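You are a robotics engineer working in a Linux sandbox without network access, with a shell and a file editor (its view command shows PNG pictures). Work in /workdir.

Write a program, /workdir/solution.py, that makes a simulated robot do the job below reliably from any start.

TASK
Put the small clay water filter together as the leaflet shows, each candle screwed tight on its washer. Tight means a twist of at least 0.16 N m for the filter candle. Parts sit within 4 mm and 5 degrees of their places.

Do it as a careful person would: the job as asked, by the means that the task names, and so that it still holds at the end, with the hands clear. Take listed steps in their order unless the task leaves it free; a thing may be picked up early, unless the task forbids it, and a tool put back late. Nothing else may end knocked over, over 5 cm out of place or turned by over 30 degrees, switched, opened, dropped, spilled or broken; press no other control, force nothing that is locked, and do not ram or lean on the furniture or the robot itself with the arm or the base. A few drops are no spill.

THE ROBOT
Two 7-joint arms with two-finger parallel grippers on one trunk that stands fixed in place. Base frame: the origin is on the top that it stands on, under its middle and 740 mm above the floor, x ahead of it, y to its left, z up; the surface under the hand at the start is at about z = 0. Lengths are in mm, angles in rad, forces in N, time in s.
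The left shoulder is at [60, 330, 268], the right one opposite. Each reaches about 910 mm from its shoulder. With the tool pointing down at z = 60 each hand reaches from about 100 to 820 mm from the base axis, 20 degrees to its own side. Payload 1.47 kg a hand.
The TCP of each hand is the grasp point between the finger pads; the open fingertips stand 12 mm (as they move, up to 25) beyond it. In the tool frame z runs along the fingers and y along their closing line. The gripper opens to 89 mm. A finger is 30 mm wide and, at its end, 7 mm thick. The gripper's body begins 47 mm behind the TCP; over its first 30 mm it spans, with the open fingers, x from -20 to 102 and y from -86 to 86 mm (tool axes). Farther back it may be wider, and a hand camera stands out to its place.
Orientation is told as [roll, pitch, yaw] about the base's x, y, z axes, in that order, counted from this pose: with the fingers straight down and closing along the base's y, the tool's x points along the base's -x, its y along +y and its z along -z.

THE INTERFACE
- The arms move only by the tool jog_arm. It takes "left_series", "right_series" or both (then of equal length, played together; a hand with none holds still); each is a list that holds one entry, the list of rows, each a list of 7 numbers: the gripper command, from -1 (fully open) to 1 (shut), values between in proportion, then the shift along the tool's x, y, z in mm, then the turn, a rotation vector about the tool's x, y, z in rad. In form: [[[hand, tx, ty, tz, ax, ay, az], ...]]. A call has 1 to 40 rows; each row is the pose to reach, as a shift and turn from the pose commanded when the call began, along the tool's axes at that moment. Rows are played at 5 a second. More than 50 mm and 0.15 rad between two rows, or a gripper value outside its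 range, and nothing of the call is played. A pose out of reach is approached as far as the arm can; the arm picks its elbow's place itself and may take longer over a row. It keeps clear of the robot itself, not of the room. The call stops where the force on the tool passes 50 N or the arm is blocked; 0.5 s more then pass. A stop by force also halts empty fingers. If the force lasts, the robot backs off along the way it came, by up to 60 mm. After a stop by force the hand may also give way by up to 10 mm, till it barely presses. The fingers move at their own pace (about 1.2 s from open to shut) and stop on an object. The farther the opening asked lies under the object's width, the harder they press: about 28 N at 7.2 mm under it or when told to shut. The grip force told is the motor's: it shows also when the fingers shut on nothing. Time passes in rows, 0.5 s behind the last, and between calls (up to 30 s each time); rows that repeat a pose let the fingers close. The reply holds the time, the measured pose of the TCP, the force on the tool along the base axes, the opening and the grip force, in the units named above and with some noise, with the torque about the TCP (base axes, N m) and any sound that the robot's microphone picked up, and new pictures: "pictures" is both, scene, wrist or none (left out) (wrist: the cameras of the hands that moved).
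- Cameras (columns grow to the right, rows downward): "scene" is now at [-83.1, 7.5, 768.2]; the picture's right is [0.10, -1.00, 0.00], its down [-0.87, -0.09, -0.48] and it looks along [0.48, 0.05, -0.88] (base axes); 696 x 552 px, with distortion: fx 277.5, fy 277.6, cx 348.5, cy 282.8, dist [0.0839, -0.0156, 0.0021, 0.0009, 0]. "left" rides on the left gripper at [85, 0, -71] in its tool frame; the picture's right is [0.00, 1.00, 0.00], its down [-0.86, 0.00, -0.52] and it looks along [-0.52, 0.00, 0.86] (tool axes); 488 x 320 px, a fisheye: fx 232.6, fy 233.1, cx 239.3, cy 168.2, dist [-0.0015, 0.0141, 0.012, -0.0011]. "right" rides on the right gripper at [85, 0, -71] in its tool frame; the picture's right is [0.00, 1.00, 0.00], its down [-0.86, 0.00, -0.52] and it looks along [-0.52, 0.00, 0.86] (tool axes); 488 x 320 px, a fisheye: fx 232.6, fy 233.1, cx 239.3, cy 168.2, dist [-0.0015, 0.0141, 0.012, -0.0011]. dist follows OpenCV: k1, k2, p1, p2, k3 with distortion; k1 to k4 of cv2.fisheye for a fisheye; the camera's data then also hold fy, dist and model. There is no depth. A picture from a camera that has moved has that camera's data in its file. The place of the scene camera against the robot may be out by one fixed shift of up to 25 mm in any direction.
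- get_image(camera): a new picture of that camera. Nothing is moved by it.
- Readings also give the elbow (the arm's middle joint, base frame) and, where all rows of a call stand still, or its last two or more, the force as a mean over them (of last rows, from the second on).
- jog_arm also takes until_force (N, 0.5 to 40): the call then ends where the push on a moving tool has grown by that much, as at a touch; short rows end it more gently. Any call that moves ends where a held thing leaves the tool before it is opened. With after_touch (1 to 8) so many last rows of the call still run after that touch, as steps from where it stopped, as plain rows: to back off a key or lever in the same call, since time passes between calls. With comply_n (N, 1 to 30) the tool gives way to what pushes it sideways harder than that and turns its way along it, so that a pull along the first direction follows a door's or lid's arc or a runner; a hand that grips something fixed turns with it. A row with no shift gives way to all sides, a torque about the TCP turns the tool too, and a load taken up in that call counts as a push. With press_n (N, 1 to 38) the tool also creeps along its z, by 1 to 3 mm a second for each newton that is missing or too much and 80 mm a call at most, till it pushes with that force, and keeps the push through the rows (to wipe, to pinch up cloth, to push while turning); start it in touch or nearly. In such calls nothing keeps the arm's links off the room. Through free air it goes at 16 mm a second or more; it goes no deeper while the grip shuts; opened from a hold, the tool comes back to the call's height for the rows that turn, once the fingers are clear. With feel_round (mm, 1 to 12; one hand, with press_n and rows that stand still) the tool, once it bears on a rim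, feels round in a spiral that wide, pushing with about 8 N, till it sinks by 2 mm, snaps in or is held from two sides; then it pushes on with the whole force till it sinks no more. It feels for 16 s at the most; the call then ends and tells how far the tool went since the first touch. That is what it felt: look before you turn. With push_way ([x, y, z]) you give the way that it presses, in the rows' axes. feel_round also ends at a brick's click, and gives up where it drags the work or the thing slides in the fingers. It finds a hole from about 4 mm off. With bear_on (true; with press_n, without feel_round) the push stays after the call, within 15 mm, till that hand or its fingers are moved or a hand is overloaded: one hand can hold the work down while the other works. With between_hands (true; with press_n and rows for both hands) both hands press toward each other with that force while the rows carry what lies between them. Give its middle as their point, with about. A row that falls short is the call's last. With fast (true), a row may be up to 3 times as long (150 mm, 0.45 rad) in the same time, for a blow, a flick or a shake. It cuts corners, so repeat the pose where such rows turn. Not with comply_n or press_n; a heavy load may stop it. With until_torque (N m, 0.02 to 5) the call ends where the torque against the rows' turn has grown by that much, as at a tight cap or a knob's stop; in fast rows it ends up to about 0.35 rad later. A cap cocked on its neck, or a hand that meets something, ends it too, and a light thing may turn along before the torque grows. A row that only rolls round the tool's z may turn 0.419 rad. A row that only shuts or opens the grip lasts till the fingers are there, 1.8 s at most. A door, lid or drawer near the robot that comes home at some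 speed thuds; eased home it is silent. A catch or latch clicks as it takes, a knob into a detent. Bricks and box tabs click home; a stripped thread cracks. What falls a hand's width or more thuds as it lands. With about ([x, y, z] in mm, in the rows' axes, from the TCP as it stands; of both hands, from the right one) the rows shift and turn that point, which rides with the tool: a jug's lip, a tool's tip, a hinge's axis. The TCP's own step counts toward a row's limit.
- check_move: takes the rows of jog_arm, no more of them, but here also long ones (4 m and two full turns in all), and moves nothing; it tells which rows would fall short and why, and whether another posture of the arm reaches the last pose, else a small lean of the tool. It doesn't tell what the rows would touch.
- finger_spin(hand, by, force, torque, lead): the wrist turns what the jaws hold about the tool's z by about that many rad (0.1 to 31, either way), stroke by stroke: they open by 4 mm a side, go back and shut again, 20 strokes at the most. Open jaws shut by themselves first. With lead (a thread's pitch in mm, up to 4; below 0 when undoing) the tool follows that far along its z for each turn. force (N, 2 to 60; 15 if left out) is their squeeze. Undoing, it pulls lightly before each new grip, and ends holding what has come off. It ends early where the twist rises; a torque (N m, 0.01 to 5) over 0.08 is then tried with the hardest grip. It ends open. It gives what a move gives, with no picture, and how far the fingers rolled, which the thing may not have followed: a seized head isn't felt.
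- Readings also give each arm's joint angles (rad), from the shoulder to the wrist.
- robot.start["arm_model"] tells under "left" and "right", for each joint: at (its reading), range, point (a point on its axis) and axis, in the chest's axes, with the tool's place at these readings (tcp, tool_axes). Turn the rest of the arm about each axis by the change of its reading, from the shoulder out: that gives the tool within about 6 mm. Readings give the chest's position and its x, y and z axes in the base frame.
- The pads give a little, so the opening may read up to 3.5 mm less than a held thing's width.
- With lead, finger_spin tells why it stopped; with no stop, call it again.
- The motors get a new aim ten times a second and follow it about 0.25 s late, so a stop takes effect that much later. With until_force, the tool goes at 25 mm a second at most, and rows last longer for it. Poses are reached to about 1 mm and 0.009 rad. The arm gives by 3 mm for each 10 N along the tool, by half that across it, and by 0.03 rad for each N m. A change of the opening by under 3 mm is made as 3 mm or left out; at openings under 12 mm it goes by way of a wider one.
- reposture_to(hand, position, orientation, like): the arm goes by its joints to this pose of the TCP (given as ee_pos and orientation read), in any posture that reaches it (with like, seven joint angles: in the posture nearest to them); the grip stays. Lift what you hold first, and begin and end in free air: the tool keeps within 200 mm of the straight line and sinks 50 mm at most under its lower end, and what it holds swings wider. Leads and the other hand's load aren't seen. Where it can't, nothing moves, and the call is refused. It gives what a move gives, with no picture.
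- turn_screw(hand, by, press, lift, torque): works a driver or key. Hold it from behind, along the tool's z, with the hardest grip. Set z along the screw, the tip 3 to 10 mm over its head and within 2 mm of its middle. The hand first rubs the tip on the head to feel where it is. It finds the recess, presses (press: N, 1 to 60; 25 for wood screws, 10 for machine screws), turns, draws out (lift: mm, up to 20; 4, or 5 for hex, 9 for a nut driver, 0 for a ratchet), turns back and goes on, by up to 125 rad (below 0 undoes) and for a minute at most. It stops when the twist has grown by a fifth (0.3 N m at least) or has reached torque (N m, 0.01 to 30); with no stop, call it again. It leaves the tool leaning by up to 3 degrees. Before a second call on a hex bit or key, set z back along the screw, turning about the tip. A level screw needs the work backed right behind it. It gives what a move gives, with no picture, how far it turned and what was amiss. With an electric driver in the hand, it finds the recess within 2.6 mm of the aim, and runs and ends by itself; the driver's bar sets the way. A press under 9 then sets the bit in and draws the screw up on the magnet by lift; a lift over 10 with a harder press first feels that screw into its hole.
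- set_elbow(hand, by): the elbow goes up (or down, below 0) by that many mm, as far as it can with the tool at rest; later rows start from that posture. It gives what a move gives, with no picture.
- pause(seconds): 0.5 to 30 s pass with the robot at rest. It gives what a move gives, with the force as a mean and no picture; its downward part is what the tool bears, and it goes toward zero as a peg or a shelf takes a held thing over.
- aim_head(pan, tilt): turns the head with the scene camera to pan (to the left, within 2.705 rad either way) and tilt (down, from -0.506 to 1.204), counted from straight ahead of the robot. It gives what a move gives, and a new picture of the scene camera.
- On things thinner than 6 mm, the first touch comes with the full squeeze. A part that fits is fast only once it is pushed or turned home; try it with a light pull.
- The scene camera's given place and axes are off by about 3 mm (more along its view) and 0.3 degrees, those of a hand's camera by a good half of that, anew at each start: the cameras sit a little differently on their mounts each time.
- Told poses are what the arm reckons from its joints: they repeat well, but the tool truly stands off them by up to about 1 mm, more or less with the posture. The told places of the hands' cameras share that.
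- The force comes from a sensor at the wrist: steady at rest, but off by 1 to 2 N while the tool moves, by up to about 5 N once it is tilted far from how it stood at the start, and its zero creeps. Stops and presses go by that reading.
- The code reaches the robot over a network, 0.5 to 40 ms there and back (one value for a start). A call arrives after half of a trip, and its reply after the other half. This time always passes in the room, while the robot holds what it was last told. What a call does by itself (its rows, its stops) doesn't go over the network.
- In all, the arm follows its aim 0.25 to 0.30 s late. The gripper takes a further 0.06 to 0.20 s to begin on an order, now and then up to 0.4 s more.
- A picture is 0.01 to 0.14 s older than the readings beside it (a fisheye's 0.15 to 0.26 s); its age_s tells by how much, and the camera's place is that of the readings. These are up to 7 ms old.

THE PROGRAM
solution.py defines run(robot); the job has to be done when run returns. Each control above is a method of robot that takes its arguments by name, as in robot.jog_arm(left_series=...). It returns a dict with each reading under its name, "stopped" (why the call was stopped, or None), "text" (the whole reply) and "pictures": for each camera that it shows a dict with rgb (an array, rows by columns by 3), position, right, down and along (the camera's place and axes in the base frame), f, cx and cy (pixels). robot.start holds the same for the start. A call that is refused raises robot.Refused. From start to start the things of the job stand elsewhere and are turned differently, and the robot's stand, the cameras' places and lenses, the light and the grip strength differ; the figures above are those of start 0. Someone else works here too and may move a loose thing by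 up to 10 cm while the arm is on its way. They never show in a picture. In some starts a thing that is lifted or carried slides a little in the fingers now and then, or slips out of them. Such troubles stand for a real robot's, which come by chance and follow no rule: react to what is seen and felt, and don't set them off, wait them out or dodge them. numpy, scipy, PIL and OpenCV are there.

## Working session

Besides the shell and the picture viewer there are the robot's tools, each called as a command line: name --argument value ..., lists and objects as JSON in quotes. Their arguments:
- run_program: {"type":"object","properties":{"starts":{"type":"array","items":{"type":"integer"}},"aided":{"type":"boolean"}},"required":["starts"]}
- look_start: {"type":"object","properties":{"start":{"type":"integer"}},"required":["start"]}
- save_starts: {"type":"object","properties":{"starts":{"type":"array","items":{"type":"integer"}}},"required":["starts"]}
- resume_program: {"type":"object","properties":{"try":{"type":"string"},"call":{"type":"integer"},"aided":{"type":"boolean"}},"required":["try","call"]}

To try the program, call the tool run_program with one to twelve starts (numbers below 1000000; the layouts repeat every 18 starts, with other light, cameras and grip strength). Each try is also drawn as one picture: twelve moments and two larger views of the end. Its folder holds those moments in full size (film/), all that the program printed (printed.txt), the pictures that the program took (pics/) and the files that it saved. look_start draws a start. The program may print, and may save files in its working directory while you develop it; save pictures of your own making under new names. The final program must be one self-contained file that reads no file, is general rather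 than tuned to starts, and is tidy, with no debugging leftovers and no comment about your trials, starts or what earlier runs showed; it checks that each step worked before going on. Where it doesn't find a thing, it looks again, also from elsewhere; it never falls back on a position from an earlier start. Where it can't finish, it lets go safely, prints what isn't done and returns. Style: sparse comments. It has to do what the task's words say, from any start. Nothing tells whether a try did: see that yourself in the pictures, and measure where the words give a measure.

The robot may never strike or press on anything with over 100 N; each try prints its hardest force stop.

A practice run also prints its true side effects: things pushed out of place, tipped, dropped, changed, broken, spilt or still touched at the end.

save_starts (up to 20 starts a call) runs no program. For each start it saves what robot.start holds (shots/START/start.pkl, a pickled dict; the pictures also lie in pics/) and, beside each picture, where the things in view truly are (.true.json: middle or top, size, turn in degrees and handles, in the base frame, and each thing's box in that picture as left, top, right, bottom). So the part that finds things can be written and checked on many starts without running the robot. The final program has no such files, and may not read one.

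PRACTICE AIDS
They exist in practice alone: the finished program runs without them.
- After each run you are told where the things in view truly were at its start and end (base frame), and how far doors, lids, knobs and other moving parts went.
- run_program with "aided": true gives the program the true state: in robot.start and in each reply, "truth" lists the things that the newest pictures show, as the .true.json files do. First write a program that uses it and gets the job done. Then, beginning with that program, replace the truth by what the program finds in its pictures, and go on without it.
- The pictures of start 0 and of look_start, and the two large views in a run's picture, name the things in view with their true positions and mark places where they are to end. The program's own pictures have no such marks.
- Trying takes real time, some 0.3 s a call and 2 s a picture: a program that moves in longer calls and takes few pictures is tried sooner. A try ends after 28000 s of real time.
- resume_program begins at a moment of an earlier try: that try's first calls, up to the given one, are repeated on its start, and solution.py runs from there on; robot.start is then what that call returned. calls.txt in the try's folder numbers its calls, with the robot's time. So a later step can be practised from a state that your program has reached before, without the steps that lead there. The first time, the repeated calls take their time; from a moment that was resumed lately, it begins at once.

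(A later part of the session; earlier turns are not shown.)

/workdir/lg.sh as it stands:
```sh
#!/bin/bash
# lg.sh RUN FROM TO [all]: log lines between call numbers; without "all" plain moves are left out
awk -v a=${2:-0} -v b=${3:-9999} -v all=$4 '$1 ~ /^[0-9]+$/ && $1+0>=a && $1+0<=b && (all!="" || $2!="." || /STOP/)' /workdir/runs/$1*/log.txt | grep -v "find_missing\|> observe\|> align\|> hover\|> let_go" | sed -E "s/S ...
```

```bash
cd /workdir && grep '####\| ! ' runs/054_start356/log.txt | cut -c1-120 | head -40; s=$(grep '#### step 9' runs/054_start356/log.txt | awk '{print $1}'); W=190 ./lg.sh 054_start356 $s $((s+150)) | head -120
```

```text
   0 #### step 0 call 0 cpu 1
  54 #### step 1 call 54 cpu 19
  73 #### step 2 call 73 cpu 24
 103 #### step 3 call 103 cpu 29
 132 #### step 4 call 132 cpu 33
 159 #### step 5 call 159 cpu 37
 186 #### step 6 call 186 cpu 41
 270 #### step 7 call 270 cpu 48
 382 #### step 8 call 382 cpu 56
 395  ! pick Failed the candle slipped out of the hand
 395 ! mount_candle Failed the candle slipped out of the hand
 518 #### step 9 call 518 cpu 83
 541 #### step 10 call 541 cpu 92
 577 #### step 11 call 577 cpu 97
 602  ! set_down Failed the upper pot doesn't go home
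 602 ! stack Failed the upper pot doesn't go home
 615  ! set_down Failed the upper pot doesn't go home
 615 ! stack Failed the upper pot doesn't go home
 626  ! observe Lost the plate isn't where it was
 626 ! stack Lost the plate isn't where it was
 630  ! hover Failed the upper pot slipped out of the hand
 630 ! stack Failed the upper pot slipped out of the hand
 642  ! observe Lost the upper pot isn't where it was
 754   ! hunt Failed can't find the upper pot
 866  ! hunt Failed can't find the upper pot
 866 ! stack Failed can't find the upper pot
 978  ! hunt Failed can't find the upper pot
 978 ! stack Failed can't find the upper pot
1090  ! hunt Failed can't find the upper pot
1090 ! stack Failed can't find the upper pot
1202  ! hunt Failed can't find the upper pot
1202 ! stack Failed can't find the upper pot
1203   #### end cpu 193
 518 #### step 9 call 518 cpu 83
 518 > centre_plate
 518 > check_tap R
 522 = measure True q0.88 [v74] <lower pot [454. 170.4 84.3] tilt 0.1> err[0. 0.9 -0.7] tt0 ty89.0
 522 = check_tap 0.1
 529 = measure True q0.97 [v75,v76] <plate [453.2 168.1 164.] tilt 0.0> err[-0.8 0.1 0.] tt0 ty103.0 yaw -39.1 []
 529 = measure_turn True -17.1
 529 = measure True q0.76 [v75,v76] <lower pot [453.6 169.5 84.4] tilt 0.1> err[-0.4 -0. -0.6] tt0 ty89.0
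 529 > take_hold R <candle [412. 158.6 209.8] tilt 0.0>
 529 = approach [412. 158.6 244.5] z[0. 0. -10.] x[-7.1 7.1 0.] cost 0.0 q[0.9 0.5 0. 1.2 0. 1.5 -1.4]
 541 = measure True q0.97 [v77,v78] <plate [453.2 169.5 164.] tilt 0.0> err[-0.8 0.5 0.] tt0 ty91.0 yaw -59.9 []
 541 = measure_turn True -29.6
 541 = measure False q0.25 [v77,v78] <lower pot [453.6 169.5 84.4] tilt 0.1> err[-0.4 -0. -0.6] tt0 ty89.0
 541 = measure True q0.86 [v77] <lower pot [454.4 169.8 84.3] tilt 0.1> err[0.4 0.3 -0.7] tt0 ty89.0
 541 #### step 10 call 541 cpu 92
 541 > place_ring
 541 > lay_ring
 541 > pick R <ring [573.7 -14.2 21.2] tilt 0.0>
 541 = approach [573.7 59.6 39.5] z[0. 0. -10.] x[10. -0. 0.] cost 0.0 q[0.6 0.7 0. 1.4 0. 1.1 0.6]
 546 = measure True q0.93 [v79] <ring [574.5 -14.5 21.8] tilt 0.0> err[-0.5 0.5 -1.2] tt0 ty90.0
 546 = approach [574.5 -88.3 40.1] z[0. 0. -10.] x[10. 0. 0.] cost 0.0 q[0.4 0.4 0. 1.8 0. 0.9 0.4]
 549 = measure True q0.88 [v79,v80] <ring [574.7 -14.5 22.8] tilt 0.4> err[-0.3 0.5 -0.2] tt0 ty90.0
 552 > ease_out
 557 = measure True q0.89 [v81] <plate [453. 169.4 164.] tilt 0.0> err[-1. 0.4 0.] tt0 ty91.0 yaw -59.6 []
 557 = approach [416.1 105.3 210.8] z[0. 0. -10.] x[8.7 -5. -0.] cost 0.0 q[0.9 0.3 0. 1.5 0. 1.4 1.4]
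 560 = check_load q0.92/0.92 v82 mid [0.5 -73.8 15.7] axis [0.4 -0.3 -57.3] err[-0.3 0.7 -0.1] tt1 ty62.0
 563 = check_load q0.90/0.90 v83 mid [0.7 -73.1 14.4] axis [0.9 -0.6 -57.3] err[-0.2 0.5 0.5] tt1 ty62.0
 563 = measure True q0.84 [v81,v83] <plate [453.2 169. 164.] tilt 0.0> err[-0.8 -0. 0.] tt0 ty91.0 yaw -59.6 []
 577 = find_ring q0.95 <ring [452.8 167.3 163.9] tilt 0.4> err[-1.2 -0.7 -0.1] tt0 ty62.0
 577 #### step 11 call 577 cpu 97
 577 > stack upper pot <plate [453.2 169. 164.] tilt 0.0> 17 112 13
 577 > pick L <upper pot [473.8 561.9 70.5] tilt 0.0>
 577 = approach [529.4 506.3 122.] z[1.1 -1.1 -9.9] x[7.1 7.1 -0.] cost 0.0 q[-0.4 0.1 0. 2.1 0.2 1. 0.2]
 582 = measure True q0.98 [v86] <upper pot [473.5 561.5 70.7] tilt 0.1> err[-0.5 -0.5 -0.3] tt0 ty159.0
 582 = approach [529.1 505.9 122.2] z[1.1 -1.1 -9.9] x[7.1 7.1 -0.] cost 0.0 q[-0.4 0.1 0. 2.1 0.2 1. 0.2]
 585 = measure True q0.98 [v86,v87] <upper pot [473.9 561.5 70.5] tilt 0.3> err[-0.1 -0.5 -0.5] tt0 ty159.0
 588 > ease_out
 593 = measure True q0.72 [v88] <plate [453.4 168.7 164.] tilt 0.0> err[-0.6 -0.3 0.] tt0 ty91.0 yaw -59.6 []
 593 = approach [414.3 236.8 279.] z[-0.8 1.4 -9.9] x[-8.7 -5. 0.] cost 0.6 q[0.3 -0.3 0. 1.8 -0.1 1.7 -2.3]
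 596 = check_load q0.67/0.67 v89 mid [-1. -82.9 53.6] axis [0.9 6. -57.] err[-0.6 -0.6 2.2] tt3 ty-38.0
 598 > set_down L <upper pot [453.7 169.2 224.5] tilt 0.0> 17
 600 . jog l t1018 [415.3 235.7 290.3] w 8.0 g 28.1 F [0.3 -0.7 -4.3] Mz 0.02 q7 -2.30 force': 4} STOP 10
 601 . jog l t1020 [415.7 235.4 290.2] w 8.0 g 27.9 F [0.2 -0.8 -4.3] Mz 0.0 q7 -2.30 force': 4} STOP 3
 601 = lower False off [-0.1 -0.6 3.6]
 602 ! set_down Failed the upper pot doesn't go home
 602 ! stack Failed the upper pot doesn't go home
 602 > recover the upper pot doesn't go home 1
 603 > stack upper pot <plate [453.4 168.7 164.] tilt 0.0> 17 112 13
 607 = measure True q0.69 [v90] <plate [453.9 168.9 164.] tilt 0.0> err[-0.1 -0.1 0.] tt0 ty91.0 yaw -59.6 []
 607 = approach [453.9 246. 289.5] z[-0.2 1. -9.9] x[-10. 0. 0.2] cost 0.4 q[0.3 -0.2 0. 1.8 -0.1 1.6 -2.9]
 610 = check_load q0.10/0.82 v91 mid [-1.9 -76. 73.9] axis [2.1 -0.7 -57.3] err[0.3 -0.1 -0.8] tt7 ty-67.0
 611 > set_down L <upper pot [453.9 169.2 224.5] tilt 0.0> 17
 613 . jog l t1037 [454.3 245.9 314.3] w 10.1 g 27.6 F [0. -1.2 -4.6] Mz 0.03 q7 -2.95 force': 4} STOP 3
 614 . jog l t1038 [454.5 246.2 314.5] w 10.1 g 28.3 F [-0.5 -1.2 -5.1] Mz -0.05 q7 -2.95 force': 4} STOP 3
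 614 = lower False off [-1.1 -0.4 17.3]
 615 ! set_down Failed the upper pot doesn't go home
 615 ! stack Failed the upper pot doesn't go home
 615 > recover the upper pot doesn't go home 2
 616 > stack upper pot <plate [453.9 168.9 164.] tilt 0.0> 17 112 13
 620 = measure False q0.59 [v92] <plate [453.9 168.9 164.] tilt 0.0> err[0.9 -2.1 0.] tt0 ty90.0 yaw -59.6 []
 620 = measure False q0.59 [v92] <plate [453.9 168.9 164.] tilt 0.0> err[0.9 -2.1 0.] tt0 ty90.0 yaw -59.6 []
 626 ! observe Lost the plate isn't where it was
 626 ! stack Lost the plate isn't where it was
 626 > recover the plate isn't where it was 3
 626 > search <plate [453.9 168.9 164.] tilt 0.0>
 626 > stack upper pot <plate [453.9 168.9 164.] tilt 0.0> 17 112 13
 629 = measure True q0.74 [v95] <plate [452.7 171.5 164.] tilt 0.0> err[-0.3 0.5 0.] tt0 ty90.0 yaw -59.6 []
 629 = approach [379.5 190.6 300.5] z[0. -0.4 -10.] x[-2.6 -9.7 0.4] cost 0.1 q[0.4 -0.4 0. 1.9 0. 1.6 -1.4]
 630 . rep l t1058 [495.7 204.9 416.3] w 0.0 g 22.5 F [0.2 -0.5 -0.3] Mz 0.0 q7 -1.30 STOP stopped (left hand): the held thing left the tool; the commanded pose 
 630 ! hover Failed the upper pot slipped out of the hand
 630 ! stack Failed the upper pot slipped out of the hand
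 630 > recover the upper pot slipped out of the hand 4
 636 = measure False q0.04 [v96,v97] <upper pot [572.9 205.1 70.5] tilt 0.0> err[173.9 -111.9 -27.5] tt90 ty27.0
 636 = measure False q0.04 [v96,v97] <upper pot [572.9 205.1 70.5] tilt 0.0> err[173.9 -111.9 -27.5] tt90 ty27.0
 642 ! observe Lost the upper pot isn't where it was
 642 > search <upper pot [572.9 205.1 70.5] tilt 0.0>
 642 > hunt [upper pot]
```

View /workdir/runs/054_start356/film.png

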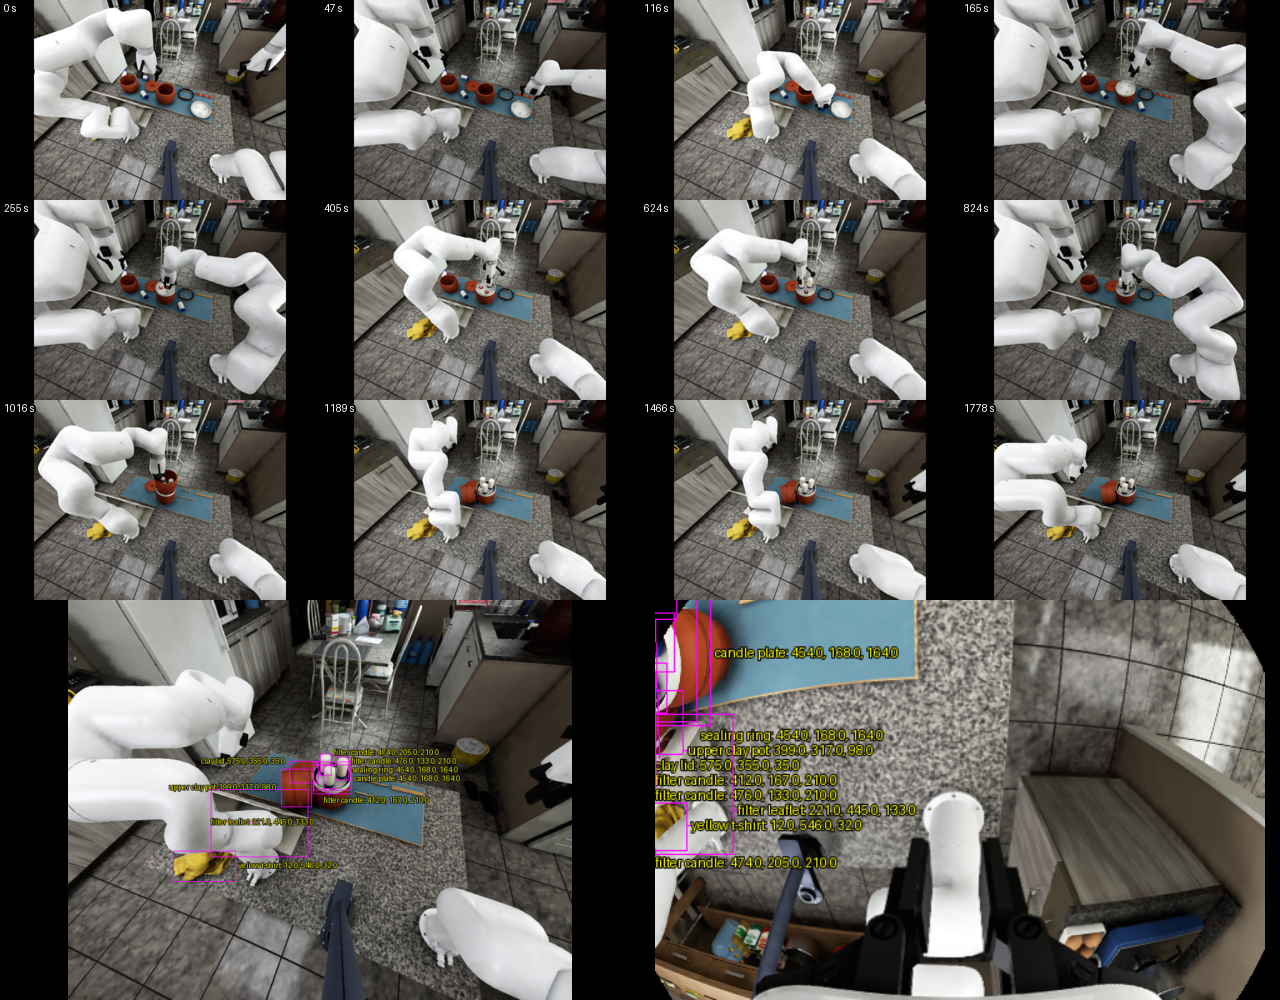

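```bash
cd /workdir && W=130 ./lg.sh 054_start356 586 630 all | grep -v '= approach\|= measure'; echo; grep -h ' ! ' runs/04[0-6]*/log.txt runs/05[34]*/log.txt | grep -v '  ! ' | sed -E 's/^ *[0-9]+ ! [a-z_]+ //' | sort | uniq -c | sort -rn | head -30; ls -d runs/04[0-6]*/log.txt runs/05[34]*/log.txt | wc -l
```

```text
 586 . jog l t994 [523.7 511.2 166.5] w 39.9 g 0.1 F [0.1 -0.5 0.4] Mz 0.01 q7 0.22 
 587 . jog l t997 [529.3 506.7 122.1] w 39.9 g 0.0 F [0.1 -0.4 0.2] Mz 0.01 q7 0.22 force': 4} 
 588 . jog l t998 [529.4 506.4 122.] w 8.0 g 27.8 F [0.7 -1. 0.2] Mz -0.04 q7 0.22 
 588 > ease_out
 589 . jog l t1000 [529.6 506.2 152.] w 8.0 g 27.9 F [0.1 -0.7 -6.2] Mz 0.01 q7 0.23 
 590 . rep l t1002 [543.2 311.2 352.2] w 7.1 g 27.8 F [0.1 -0.5 -7.1] Mz 0.01 q7 -0.96 
 591 . rep l t1004 [445.5 165.7 411.4] w 7.6 g 27.8 F [-0.1 -0.9 -6.1] Mz -0.02 q7 -2.21 
 594 . rep l t1008 [414.3 236.6 388.2] w 8.0 g 28.2 F [0.3 -0.7 -6.2] Mz 0.0 q7 -2.29 
 596 = check_load q0.67/0.67 v89 mid [-1. -82.9 53.6] axis [0.9 6. -57.] err[-0.6 -0.6 2.2] tt3 ty-38.0
 597 . jog l t1010 [415.9 234.9 393.3] w 8.0 g 28.0 F [0.1 -0.5 -6.3] Mz 0.01 q7 -2.31 force': 5} 
 598 . jog l t1011 [415.2 236. 393.6] w 8.0 g 27.8 F [0.1 -0.4 -6.4] Mz 0.0 q7 -2.32 
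 598 > set_down L <upper pot [453.7 169.2 224.5] tilt 0.0> 17
 599 . jog l t1016 [415.7 235.7 303.6] w 8.0 g 27.9 F [0.1 -0.5 -6.1] Mz 0.0 q7 -2.30 force': 5} 
 600 . jog l t1018 [415.3 235.7 290.3] w 8.0 g 28.1 F [0.3 -0.7 -4.3] Mz 0.02 q7 -2.30 force': 4} STOP 10
 601 . jog l t1020 [415.7 235.4 290.2] w 8.0 g 27.9 F [0.2 -0.8 -4.3] Mz 0.0 q7 -2.30 force': 4} STOP 3
 601 = lower False off [-0.1 -0.6 3.6]
 602 . jog l t1021 [415.2 235.1 315.1] w 8.0 g 27.7 F [0.1 -0.5 -6.3] Mz 0.0 q7 -2.30 
 602 ! set_down Failed the upper pot doesn't go home
 602 ! stack Failed the upper pot doesn't go home
 602 > recover the upper pot doesn't go home 1
 603 . jog l t1022 [415.5 235.5 375.3] w 8.0 g 27.9 F [0.2 -0.4 -6.5] Mz 0.0 q7 -2.31 
 603 > stack upper pot <plate [453.4 168.7 164.] tilt 0.0> 17 112 13
 604 . rep l t1025 [415.2 235.7 445.4] w 9.7 g 27.7 F [0. -0.6 -6.5] Mz 0.0 q7 -2.33 
 605 . rep l t1026 [498.6 170.3 422.2] w 10.5 g 28.1 F [-0.4 -0.1 -5.7] Mz -0.01 q7 -2.79 
 608 . rep l t1029 [453.3 246.2 398.6] w 9.2 g 27.8 F [0.5 -1.7 -5.4] Mz 0.04 q7 -2.88 
 610 = check_load q0.10/0.82 v91 mid [-1.9 -76. 73.9] axis [2.1 -0.7 -57.3] err[0.3 -0.1 -0.8] tt7 ty-67.0
 611 . jog l t1032 [455. 246.6 405.] w 10.7 g 28.0 F [0.1 -0.5 -5.8] Mz 0.0 q7 -2.94 force': 5} 
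 611 > set_down L <upper pot [453.9 169.2 224.5] tilt 0.0> 17
 612 . jog l t1036 [454.9 246.2 315.4] w 10.1 g 28.3 F [-1.1 -1. -3.4] Mz -0.04 q7 -2.94 force': 5} 
 613 . jog l t1037 [454.3 245.9 314.3] w 10.1 g 27.6 F [0. -1.2 -4.6] Mz 0.03 q7 -2.95 force': 4} STOP 3
 614 . jog l t1038 [454.5 246.2 314.5] w 10.1 g 28.3 F [-0.5 -1.2 -5.1] Mz -0.05 q7 -2.95 force': 4} STOP 3
 614 = lower False off [-1.1 -0.4 17.3]
 615 . jog l t1039 [454.5 245.9 338.7] w 10.1 g 28.0 F [0.9 -1.8 -7.4] Mz 0.06 q7 -2.94 
 615 ! set_down Failed the upper pot doesn't go home
 615 ! stack Failed the upper pot doesn't go home
 615 > recover the upper pot doesn't go home 2
 616 . jog l t1041 [454.3 246. 389.4] w 10.1 g 27.8 F [0.7 -1.3 -6.5] Mz 0.03 q7 -2.94 
 616 > stack upper pot <plate [453.9 168.9 164.] tilt 0.0> 17 112 13
 617 . rep l t1042 [450.9 227.5 447.4] w 12.0 g 27.9 F [0.1 -0.7 -6.6] Mz 0.0 q7 -2.94 
 618 . rep l t1044 [498.7 170.1 422.9] w 12.0 g 28.1 F [0.1 -0.4 -6.3] Mz 0.0 q7 -2.79 
 621 . rep l t1048 [441.5 7.6 375.3] w 12.4 g 27.8 F [0.2 -0.6 -6.2] Mz 0.0 q7 -2.42 
 624 . rep l t1052 [615.7 156.9 374.6] w 12.4 g 28.1 F [0.1 -0.4 -6.4] Mz 0.0 q7 -1.28 
 626 ! observe Lost the plate isn't where it was
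 626 ! stack Lost the plate isn't where it was
 626 > recover the plate isn't where it was 3
 626 > search <plate [453.9 168.9 164.] tilt 0.0>
 626 > stack upper pot <plate [453.9 168.9 164.] tilt 0.0> 17 112 13
 627 . rep l t1056 [576.9 180.5 306.] w 12.4 g 27.9 F [2.5 -0.9 -2.3] Mz 0.09 q7 -1.29 
 630 . rep l t1058 [495.7 204.9 416.3] w 0.0 g 22.5 F [0.2 -0.5 -0.3] Mz 0.0 q7 -1.30 STOP stopped (left hand): the held thing lef
 630 ! hover Failed the upper pot slipped out of the hand
 630 ! stack Failed the upper pot slipped out of the hand
 630 > recover the upper pot slipped out of the hand 4

     15 Failed the candle slipped out of the hand
     13 Failed can't find the candle
     11 Lost the candle isn't where it was
      8 Failed the grasp missed the washer
      8 Blocked the right hand has no free way in
      6 Failed can't make out how the plate sits
      5 Failed the washer slipped out of the hand
      5 Failed can't find the ring
      4 Failed the upper pot doesn't go home
      4 Failed the plate slipped out of the hand
      4 Failed the grasp missed the candle
      4 Failed the candle met something on its way down
      4 Failed can't find the upper pot
      3 Lost the plate isn't where it was
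      3 Failed the hand met something on its way to the candle
      2 Failed the ring slipped out of the hand
      2 Failed the ring met something on its way down
      2 Failed the lid slipped out of the hand
      2 Failed can't find the plate
      2 Askew the washer doesn't go onto its stud
      1 Lost the ring isn't where it was
      1 Failed the washer met something on its way down
      1 Failed the upper pot slipped out of the hand
      1 Failed the upper pot met something on its way down
      1 Failed the plate doesn't go into the pot's mouth
      1 Failed the candle won't stay put
      1 Askew can't make out the ring in the hand
      1 Askew can't make out the candle in the hand
80
```

```bash
cd /workdir && grep '####\| ! ' runs/054_start348/log.txt | cut -c1-120 | head -16; W=170 ./lg.sh 054_start348 60 130 | head -50
```

```text
   0 #### step 0 call 0 cpu 1
  61 #### step 1 call 61 cpu 19
  80 #### step 2 call 80 cpu 24
  93  ! observe Failed the plate slipped out of the hand
  93 ! place_plate Failed the plate slipped out of the hand
 105  ! observe Lost the plate isn't where it was
 199   ! observe Lost the plate isn't where it was
 199  ! pick Lost the plate isn't where it was
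 199 ! place_plate Lost the plate isn't where it was
 327   ! hunt Failed can't find the plate
 454  ! hunt Failed can't find the plate
 454 ! place_plate Failed can't find the plate
 580  ! hunt Failed can't find the plate
 580 ! place_plate Failed can't find the plate
 713 #### step 3 call 713 cpu 143
 741 #### step 4 call 741 cpu 146
 61 = calibrate q0.98 [-0.6 1.6 -0.4 -1.6 -0.4 0.1]
 61 = measure True q0.98 [v1,v2,v3,v4] <lower pot [371.6 81.7 83.3] tilt 0.3> err[0.5 0.8 -1.7] tt0 ty45.0
 61 = measure True q0.98 [v4,v5,v6] <upper pot [728. 391.4 67.6] tilt 6.2> err[-0. 1.4 -0.4] tt7 ty-132.0
 61 = measure True q0.96 [v2,v3,v4,v5] <lid [587.8 128.5 33.7] tilt 0.7> err[0.8 1.5 -1.3] tt0 ty45.0
 61 = measure True q0.93 [v1,v2,v3] <plate [117.3 -144.5 27.6] tilt 0.5> err[0.3 0.5 0.6] tt0 ty45.0 yaw 15.0 [0, 1, 2]
 61 #### step 1 call 61 cpu 19
 61 > secure_candles
 61 > pick L <candle [740.6 172.7 34.5] tilt 90.0>
 61 = approach [751.9 183. 40.9] z[0. 0. -10.] x[-7.4 -6.7 -0.] cost 0.0 q[0.2 1. 0. 0.8 -0. 1.3 -2.2]
 65 = measure True q0.89 [v17] <candle [740.1 172.1 34.4] tilt 90.0> err[0.1 1.1 0.4] tt90 ty-47.0
 65 = approach [751.3 182.4 40.8] z[0. 0. -10.] x[-7.3 -6.8 -0.] cost 0.0 q[0.2 1. 0. 0.8 -0. 1.3 -2.2]
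 68 = measure True q0.91 [v17,v18] <candle [740. 172.6 34.5] tilt 90.0> err[0. 1.6 0.5] tt90 ty-47.0
 71 > ease_out
 72 > set_aside L
 72 = approach [474.7 235.2 43.9] z[0. 0. -10.] x[-10. 0. 0.] cost 4.9 q[0.2 0.1 0. 2.4 -0. 0.7 -2.9]
 76 = check_load q0.77/0.77 v19 mid [13.9 0.9 7.1] axis [57.3 0.4 -0.6] err[1.6 1.2 -0.3] tt90 ty-90.0
 78 . jog l t124 [474.7 234.3 41.6] w 43.5 g 27.1 F [-0.1 -0.2 -1.] Mz 0.01 q7 -2.88 force': 3} STOP 31
 78 = lower True off [0.9 0.1 0.]
 80 #### step 2 call 80 cpu 24
 80 > place_plate
 81 > pick R <plate [117.3 -144.5 27.] tilt 0.0>
 81 = approach [188.4 -103.5 51.5] z[0. 0. -10.] x[-5. 8.7 0.] cost 0.0 q[1.1 -0.6 0. 2.9 -0. 0.9 -1.]
 85 = measure True q0.95 [v20] <plate [116.9 -144.5 27.4] tilt 0.0> err[-0.1 0.5 0.4] tt0 ty45.0 yaw 14.9 [0, 1, 2]
 85 = approach [174.9 -86.5 51.9] z[0. 0. -10.] x[-7.1 7.1 0.] cost 0.0 q[1.1 -0.6 0. 2.9 -0. 0.8 -1.2]
 88 = measure True q0.97 [v20,v21] <plate [117. -144.5 27.1] tilt 0.1> err[-0. 0.5 0.1] tt0 ty45.0 yaw 15.0 [0, 1, 2]
 91 > ease_out
 93 . rep r t149 [219.9 7.6 231.1] w 0.0 g 22.3 F [-0.2 1. 3.] Mz -0.02 q7 -1.08 STOP stopped (right hand): the held thing left the tool; the commanded pose 
 93 ! observe Failed the plate slipped out of the hand
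 93 ! place_plate Failed the plate slipped out of the hand
 93 > recover the plate slipped out of the hand 1
 99 = measure False q0.07 [v22,v23] <plate [153.9 -37.9 27.] tilt 0.0> err[-65.1 -23.9 -28.] tt26 ty50.0 yaw 0.0 []
 99 = measure False q0.07 [v22,v23] <plate [153.9 -37.9 27.] tilt 0.0> err[-65.1 -23.9 -28.] tt26 ty50.0 yaw 0.0 []
 105 ! observe Lost the plate isn't where it was
 105 > search <plate [153.9 -37.9 27.] tilt 0.0>
 105 > hunt [plate]
```

```bash
cd /workdir && sed -n 108,135p src/a_geometry.py; grep -n -A22 'def fingertip' src/a_geometry.py; grep -h 'check_load' runs/04[0-6]*/log.txt runs/05[34]*/log.txt | awk '$0 ~ /mid \[ *[-0-9.]+ +-?(7[5-9]|8[0-9])\.[0-9]* +[3-9][0-9]\./' | sed -E 's/.*mid \[ *([-0-9.]+) +([-0-9.]+) +([-0-9.]+) *\].*/\3/' | sort -n | tr '\n' ' '
```

```text
# ---------------------------------------------------------------- things

STUDS = heading(fan(3)) * STUD_CIRCLE + UP * STUD_TOP

# Bodies of revolution: (colour, [(height, inner radius, outer radius), ...]) for each section.
SHAPES = {
    "lower pot": [("clay", [(0, 60, 70), (18, 66, 77), (50, 76, 87.5), (112, 75, 87.5), (130, 69, 81.5), (144, 67.5, 80)])],
    "upper pot": [("clay", [(0, 72.5, 77.5), (13, 72.5, 78.5), (42, 77, 85), (88, 78, 86), (117, 73.7, 81.2)])],
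    "lid": [("clay", [(0, 0, 70), (9, 0, 70)]), ("clay", [(9, 0, 84), (12.3, 0, 84), (24, 0, 20)]),
            ("clay", [(24, 0, 14), (46, 0, 15.5)])],
    "plate": [("white", [(0, 0, 64), (12, 0, 64)]), ("white", [(8, 0, 80), (12, 0, 80)]),
              ("white", [(8, 80.2, 83.8), (30, 80.2, 83.8)])],
    "ring": [("black", [(0, 68.3, 79.3), (4.5, 68.3, 79.3)])],
    "washer": [("red", [(0, 7.3, 17.8), (4, 7.3, 17.8)])],
    "candle": [("blue", [(0, 0, 22.5), (15, 0, 22.5)]), ("white", [(15, 0, 22), (84, 0, 22), (90.5, 0, 16)])],
}


class Thing:
    """A part; p is the middle of its underside and R's third column its axis."""

    def __init__(self, kind, p, R=np.eye(3)):
        self.kind, self.p, self.R = kind, np.array(p, float), np.array(R, float)
        self.sections = [(colour, np.array(rows, float)) for colour, rows in SHAPES[kind]]
        self.height = max(rows[-1, 0] for _, rows in self.sections)
        self.radius = max(rows[:, 2].max() for _, rows in self.sections)

    @property
257:def fingertip(width):
258-    """How far the fingertips stand beyond the TCP."""
259-    return float(np.interp(width, [0, 20, 35, 44, 60, 75, FULL_OPEN], [24.5, 25, 24.3, 23.4, 20.8, 17, 12]))
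260-
261-
262-def hand_spheres(width):
263-    tip, half = fingertip(width), width / 2
264-    link = np.array([half + 26 - 35, tip - 60.7 + 91])
265-    knuckle = link * 0.75 + np.array([link[1], -link[0]]) * 0.39
266-    rows = [(88, 0, -81, 21), (68, 0, -106, 12), (48, 0, -120, 12), (0, 44, -169, 13)]
267-    for side in (-1, 1):
268-        rows += [(0, side * 14, -135, 37), (0, side * 22, -100, 32), (0, side * 10, -67, 21), (0, side * 30, -67, 21)]
269-        rows += [(x, side * 38, -58, 12) for x in (-10, 10)] + [(-43, side * 7, z, 15) for z in (-97, -115)]
270-        for back, thick in ((3.5, 7), (12, 7), (22, 10), (32, 12)):
271-            rows += [(x, side * (half + thick / 2), tip - back, thick / 2) for x in (thick / 2 - 15, 0, 15 - thick / 2)]
272-        for x in (-5, 5):
273-            rows += [(x, side * (half + 26), tip - 60.7, 10), (x, side * (half + 11), tip - 46, 9),
274-                     (x, side * (35 + knuckle[0]), knuckle[1] - 91, 10)]
275-    rows = np.array(rows, float)
276-    return rows[:, :3], rows[:, 3]
277-
278-
279-def finger_spheres(width):
33. 33.3 33.4 34.4 36.5 36.7 36.9 37.1 37.2 37.3 37.3 37.4 37.4 37.4 37.4 37.4 37.5 37.5 37.5 37.6 37.7 37.7 37.7 37.8 37.8 37.9 37.9 37.9 38. 38.1 38.1 38.2 38.2 38.2 38.3 38.3 38.3 38.4 38.5 38.5 38.5 38.6 38.6 38.7 38.7 38.7 38.9 38.9 39. 39. 39. 39. 39. 39.1 39.1 39.2 39.2 39.2 39.2 39.2 39.3 39.3 39.3 39.3 39.5 39.6 39.6 39.6 39.7 39.7 39.7 39.8 39.8 39.8 39.9 39.9 39.9 40. 40. 40.1 40.1 40.1 40.1 40.1 40.3 40.3 40.4 40.4 40.5 40.6 41.1 41.3 41.5 41.7 41.8 42.5 42.8 43. 43.6 43.6 44. 44. 44.1 53.6 73.9 
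```

```bash
cd /workdir && cat tmp/raw.py; python tmp/raw.py 054_start356 1.3 2 88 89 91 95
```

```text
import sys,pickle,cv2,numpy as np
sys.path.insert(0,'/workdir/tmp')
from lib import sheet
ims=[cv2.resize(pickle.load(open(f'/workdir/runs/{sys.argv[1]}/v{int(n):03d}.pkl','rb'))['pic']['rgb'][...,::-1],None,fx=float(sys.argv[2]),fy=float(sys.argv[2])) for n in sys.argv[4:]]
sheet(ims,int(sys.argv[3]))
```

View /workdir/tmp/v.png

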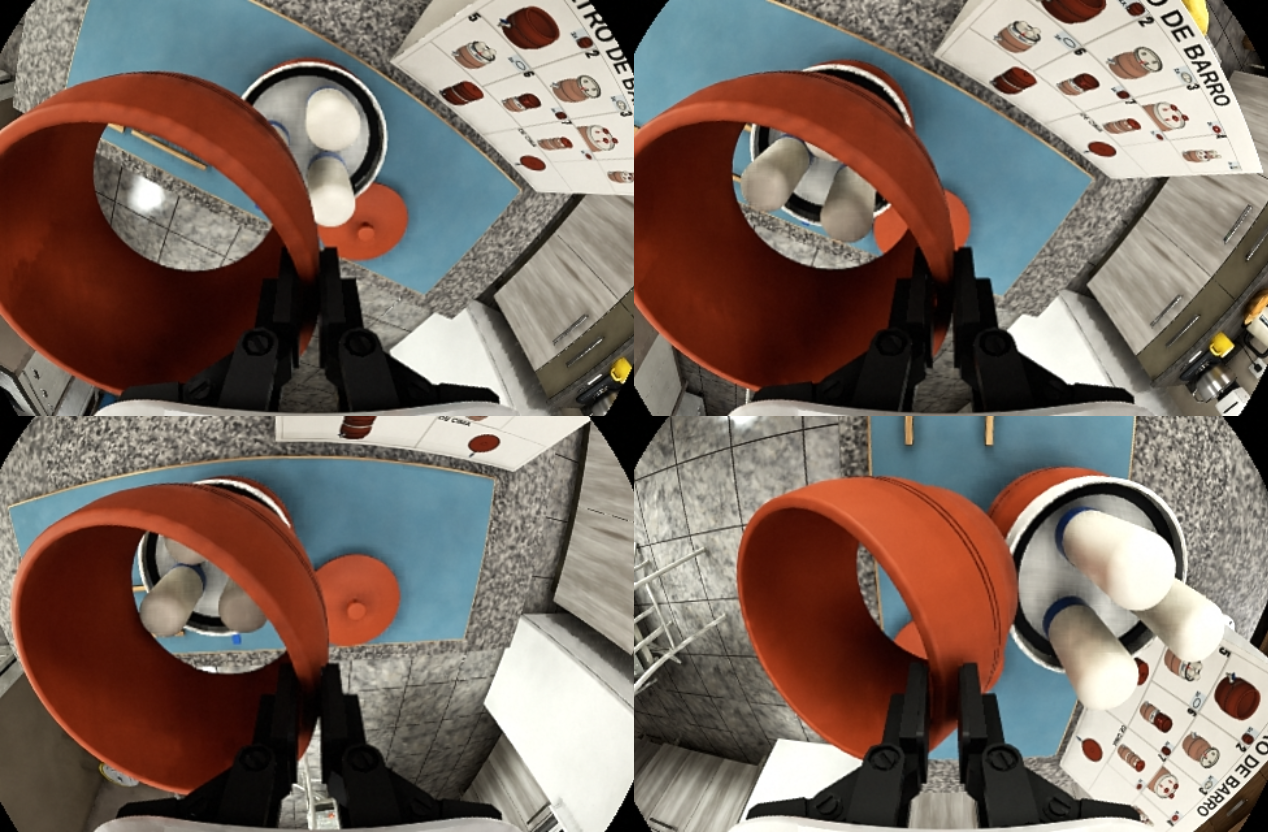

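```bash
cd /workdir && sed -n 205,228p src/b_vision.py; sed -n 266,372p src/b_vision.py; cat tmp/lib.py | head -60; ls tmp/*.py
```

```text
        misses = residuals(x)[:len(weights)]
        if calibrate:
            arm.mount = x[7:] / scale
    slack = [np.full(len(m), max(0.65 * reaches[-1], 220 / norm(v.camera()[0] - thing.middle))) for v, m in zip(views, matches)]
    hits = (np.abs(misses) < np.concatenate(slack)) & (strength > 0.3)
    by_view = np.split(hits, np.cumsum([len(m) for m in matches])[:-1])
    return float(min([hits.sum() / (len(hits) + 6)] + [part.mean() + 0.25 for part in by_view if len(part) > 20]))


def near(expected, across, height, tilt):
    """A prior: the thing has about the expected place, height and slope (mm, mm, degrees)."""
    middle, axis = expected.middle, expected.axis.copy()
    slope = np.radians([tilt, tilt, 500] if abs(axis[2]) > 0.7 else [500, 500, tilt])
    return lambda thing: np.r_[(thing.middle - middle) / [across, across, height], (thing.axis - axis) / slope]


def roughly_at(expected, height, tilt):
    """A looser prior: the slope of a candle, or of a thing that leans, is less sure."""
    return near(expected, 30, height, tilt + (2 if expected.kind == "candle" else expected.tilt / 5))


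def visible(view, points, occluders):
    return (sample(view.open, view.project(points)) > 0.99) & in_sight(view.camera()[0], points, occluders)

    return quality, sorted(seen)


# Circles that should (or, with a negative weight, should not) show a colour: (colour, height, radius, weight).
PATTERNS = {
    "lower pot": [("clay", 142, 74, 0.7), ("clay", 80, 82, 0.3), ("clay", 142, 105, -0.6)],
    "upper pot": [("clay", 115, 77, 0.7), ("clay", 60, 82, 0.3), ("clay", 115, 105, -0.6)],
    "lid": [("clay", 12, 74, 0.5), ("clay", 20, 35, 0.5), ("clay", 12, 98, -0.6)],
    "plate": [("white", 28, 77, 0.5), ("white", 12, 25, 0.5), ("white", 28, 97, -0.6)],
    "ring": [("black", 4, 74, 1.0), ("black", 4, 58, -0.4), ("black", 4, 90, -0.4)],
    "washer": [("red", 3, 12.7, 1.0), ("red", 3, 26, -0.8), ("red", 3, 1, -0.3)],
    "candle": [("blue", 7, 14, 0.4), ("white", 30, 14, 0.2), ("white", 55, 14, 0.2), ("white", 78, 14, 0.2),
               ("white", 55, 36, -0.2)],
}


def grid(centre, radius, step):
    line = np.arange(-radius, radius + 1, step)
    cells = np.stack([*np.meshgrid(line, line), np.zeros((len(line), len(line)))], -1).reshape(-1, 3)
    return cells[norm(cells, axis=1) <= radius] + flat(centre)


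def peaks(points, scores, apart, count):
    scores, best = np.array(scores), []
    while len(best) < count and len(scores) and scores.max() > 0.35:
        best.append(scores.argmax())
        scores[norm(points - points[best[-1]], axis=1) < apart] = 0
    return best


def guesses(kind, views, sites, slopes):
    """Likely poses of such a thing resting on one of the sites (a grid for each level), best first."""
    model, pattern = Thing(kind, np.zeros(3)), PATTERNS[kind]
    around = heading(fan(16 if model.radius > 30 else 8))
    stances = [(model.radius * np.sin(slope), turn(fan(12 if slope else 1)[:, None] * UP) @ turn([slope, 0, 0]),
                pattern[0][0], np.array([pattern[0][2], 0, pattern[0][1]])) for slope in slopes]
    if kind == "candle":
        stances = [(0.0, [np.eye(3)], "white", UP * 78), (model.height, [FINGERS_DOWN], "blue", UP * 7),
                   (model.radius, [swing(UP, way) for way in heading(fan(24))], "blue", UP * 7)]
    things, scores = [], []
    for cells, (rise, turns, telltale, anchor) in itertools.product(sites, stances):
        spots = cells + UP * (rise + (turns[0] @ anchor)[2])
        spots = spots[evidence(views, telltale, spots)[0] > 0.45]
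        for R in turns if len(spots) else []:
            p = spots - R @ anchor
            score = sum(weight * evidence(views, colour, p[:, None] + (around * r + UP * h) @ R.T)[0].mean(1)
                        for colour, h, r, weight in pattern)
            for i in peaks(p, score, 0.8 * model.radius, 12):
                things.append(Thing(kind, p[i], R))
                scores.append(score[i])
    return [(scores[i], things[i]) for i in peaks(np.array([t.middle for t in things]), scores, 0.5 * model.radius, 80)]


def overlap(thing, other, depth=9.0):
    if isinstance(other, Thing):
        alike = other.kind == thing.kind or min(thing.radius, other.radius) > 30
        if alike and norm(thing.middle - other.middle) < min(60, 1.2 * thing.radius) or thing.gap(other.skin()).min() < -depth:
            return True
    return other.gap(np.vstack([thing.skin(), thing.middle])).min() < -depth


def likeness(thing, views, occluders):
    """The share of the thing's surface in sight that has its colour, for the colour that fares worst."""
    shares = []
    for colour in {colour for colour, _ in thing.sections}:
        right = count = 0
        for view in views:
            eye, (points, normals) = view.camera()[0], thing.part(colour).faces()
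            seen = (np.sum(unit(eye - points) * normals, 1) > 0.3) & visible(view, points + normals, occluders + [thing])
            lit = seen * np.clip(0.3 + 1.5 * normals[:, 2], 0.2, 1)
            right, count = right + lit @ ramp(sample(view.shaded[colour], view.project(points)), 0, 0.8), count + lit.sum()
        shares.append((right + 1.5) / (count + 2))
    return min(shares)


def detect(kind, count, views, sites, known, vacant=(), slopes=(0.0,)):
    """Up to so many such things that fit the views and aren't among the known; at vacant places they must fit well."""
    found, doubtful, tries = [], [], 0
    for score, thing in guesses(kind, views, sites, slopes):
        if len(found) == count or tries == 4 * count + 3:
            break
        others = [o for o in known + found if o.gap(thing.middle) < 260]
        if any(overlap(thing, o, 15) for o in others):
            continue
        close = sorted(views, key=lambda v: norm(v.camera()[0] - thing.middle))
        close = [v for v in close if visible(v, thing.skin(), others).mean() > 0.35][:3]
        if not close:
            continue
        tries += 1
        quality = fit(thing, close, roughly_at(thing, 3, 2), others, (12, 7, 4, 3))
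        quality *= ramp(likeness(thing, close, others), 0.2, 0.6) * ramp(score, -0.2, 0.65)
        if quality > 0.45 and not any(overlap(thing, o) for o in others):
            found += [thing] * bool(quality > 0.72)
            doubtful += [(quality, thing)] * all(norm(thing.middle - spot) > 30 for spot in vacant)
    for _, thing in sorted(doubtful, key=lambda pair: -pair[0]):
        if len(found) < count and not any(overlap(thing, o) for o in found):
            found.append(thing)
    return found


def find_tap(pot, views, bearings=fan(180)):
    """The way that the lower pot's tap points, from its blue handle; None if it doesn't show."""
    ways = heading(bearings)
    spots = pot.p + np.array([ways * r + UP * TAP_HEIGHT for r in (120, 130, 140, 148)])
    shown = evidence(views, "blue", spots)[0].mean(0)
    best = (shown + np.roll(shown, 1) + np.roll(shown, -1)).argmax()
    close = degrees_between(ways, ways[best]) < 9
import sys,glob,pickle,time
exec(''.join(open(f).read() for f in sorted(glob.glob('/workdir/src/*.py'))))
np.set_printoptions(precision=2,suppress=True,linewidth=220)
class FArm:
    def __init__(s): s.mount=np.zeros(6)
def loadv(f,arms):
    d=pickle.load(open(f,'rb')); p=d['pic']; L=d['last']
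    if p['model']!='fisheye': v=View(p)
    else:
        h=min(HANDS,key=lambda h:abs(norm(np.array(L[h+'_ee_pos'])-p['position'])-110.7))
        a=arms.setdefault(h,FArm()); a.pose=(np.array(L[h+'_ee_pos']),Rotation.from_euler('xyz',L[h+'_orientation']).as_matrix()@FINGERS_DOWN); a.width=L[h+'_gripper_width']; a.hand=h
        if not hasattr(a,'eye'): e,ax=camera_pose(p); a.eye=np.array([85,0,-70.7]); a.eye_axes=a.pose[1].T@ax
        v=View(p,a)
    v.truth=d.get('truth'); v.name=f; v.last=L
    return v
KIND={'candle plate':'plate','rubber washer':'washer','sealing ring':'ring','upper clay pot':'upper pot','clay lid':'lid','filter candle':'candle','lower clay pot':'lower pot'}
def things_of(T):
    out=[]
    for t in T:
        k=KIND.get(t['name'])
        if not k: continue
        c=np.array(t['centre']); y=np.radians(t['yaw'])
        if k=='lower pot': c=c-31*heading(y-np.pi/2)
        tl=np.radians(t['tilt']); ax=UP*np.cos(tl)+heading(y-np.pi/2)*np.sin(tl)
        th=Thing(k,c,swing(UP,ax)); th.p=c-ax*th.height/2
        if not any(o.kind==k and norm(o.p-th.p)<10 for o in out): out.append(th)
    return out
def draw(v,things,occ=(),sc=3,box=None,reach=3,gamma=1):
    im=cv2.resize((255*(np.clip(v.rgb,0,255)/255)**gamma).astype(np.uint8)[...,::-1],None,fx=sc,fy=sc,interpolation=cv2.INTER_CUBIC)
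    im[cv2.resize(v.open,None,fx=sc,fy=sc)<.5]//=2
    for t in things:
        m=edges(t,v,reach,[o for o in occ if o is not t]); uv=v.project(m[:,:3]@t.R.T+t.p)
        for a,b,w in zip(uv,m[:,3:5],m[:,7]):
            cv2.circle(im,tuple(((a+.5)*sc-.5).round().astype(int).tolist()),1,(0,255,0) if w>.3 else (255,0,255),-1)
            if w>.3: im[int(np.clip((b[1]+.5)*sc,0,im.shape[0]-1)),int(np.clip((b[0]+.5)*sc,0,im.shape[1]-1))]=(0,255,255)
    if box:
        u=(v.project(things[0].middle)*sc).astype(int); x=int(np.clip(u[0]-box//2,0,im.shape[1]-box)); y=int(np.clip(u[1]-box//2,0,im.shape[0]-box)); im=im[y:y+box,x:x+box]
    return im
def sheet(ims,cols,f='/workdir/tmp/v.png'):
    h=max(i.shape[0] for i in ims); w=max(i.shape[1] for i in ims)
    W=np.zeros((h*((len(ims)+cols-1)//cols),w*cols,3),np.uint8)
    for k,i in enumerate(ims): W[k//cols*h:k//cols*h+i.shape[0],k%cols*w:k%cols*w+i.shape[1]]=i
    cv2.imwrite(f,W)
class Rec: pass
def loadn(D,n):
    d=pickle.load(open(f'/workdir/runs/{D}/v{n:03d}.pkl','rb'))
    a=None
    if d['hand']: a=FArm(); a.pose=d['pose']; a.width=d['width']; a.mount=d['mount']; a.hand=d['hand']; a.eye,a.eye_axes=d.get('eye') or (np.array([85,0,-70.7]),d['pose'][1].T@camera_pose(d['pic'])[1])
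    v=View(d['pic'],a); v.things=[Thing(*t) for t in d['things']]; v.load=d['load'] and Thing(*d['load']); v.carried=v.load and v.load.carried_to(d['pose']); v.truth=d['truth']
    v.leaflet=d['leaflet'] and Leaflet(*d['leaflet']); return v
tmp/a.py
tmp/c.py
tmp/col.py
tmp/cyaw.py
tmp/dd.py
tmp/det.py
tmp/dry.py
tmp/e1.py
tmp/e42.py
tmp/e43.py
tmp/e44.py
tmp/e45.py
tmp/e46.py
tmp/e47.py
tmp/e48.py
tmp/ed.py
tmp/end.py
tmp/feas.py
tmp/final_045.py
tmp/grip.py
tmp/hand.py
tmp/ih.py
tmp/leaf.py
tmp/lib.py
tmp/mont.py
tmp/p1.py
tmp/p2.py
tmp/p3.py
tmp/p4.py
tmp/p5.py
tmp/p6.py
tmp/p7.py
tmp/piv.py
tmp/pp.py
tmp/prof.py
tmp/raw.py
tmp/ringt.py
tmp/shape.py
tmp/shape2.py
tmp/show.py
tmp/slides.py
tmp/slips.py
tmp/sph.py
tmp/stackt.py
tmp/t1.py
tmp/t2.py
tmp/t3.py
tmp/t4.py
tmp/t5.py
tmp/t6.py
tmp/t_lean.py
tmp/tapt.py
tmp/tr.py
tmp/track.py
tmp/w.py
tmp/wg.py
tmp/x.py
tmp/zoom.py
```

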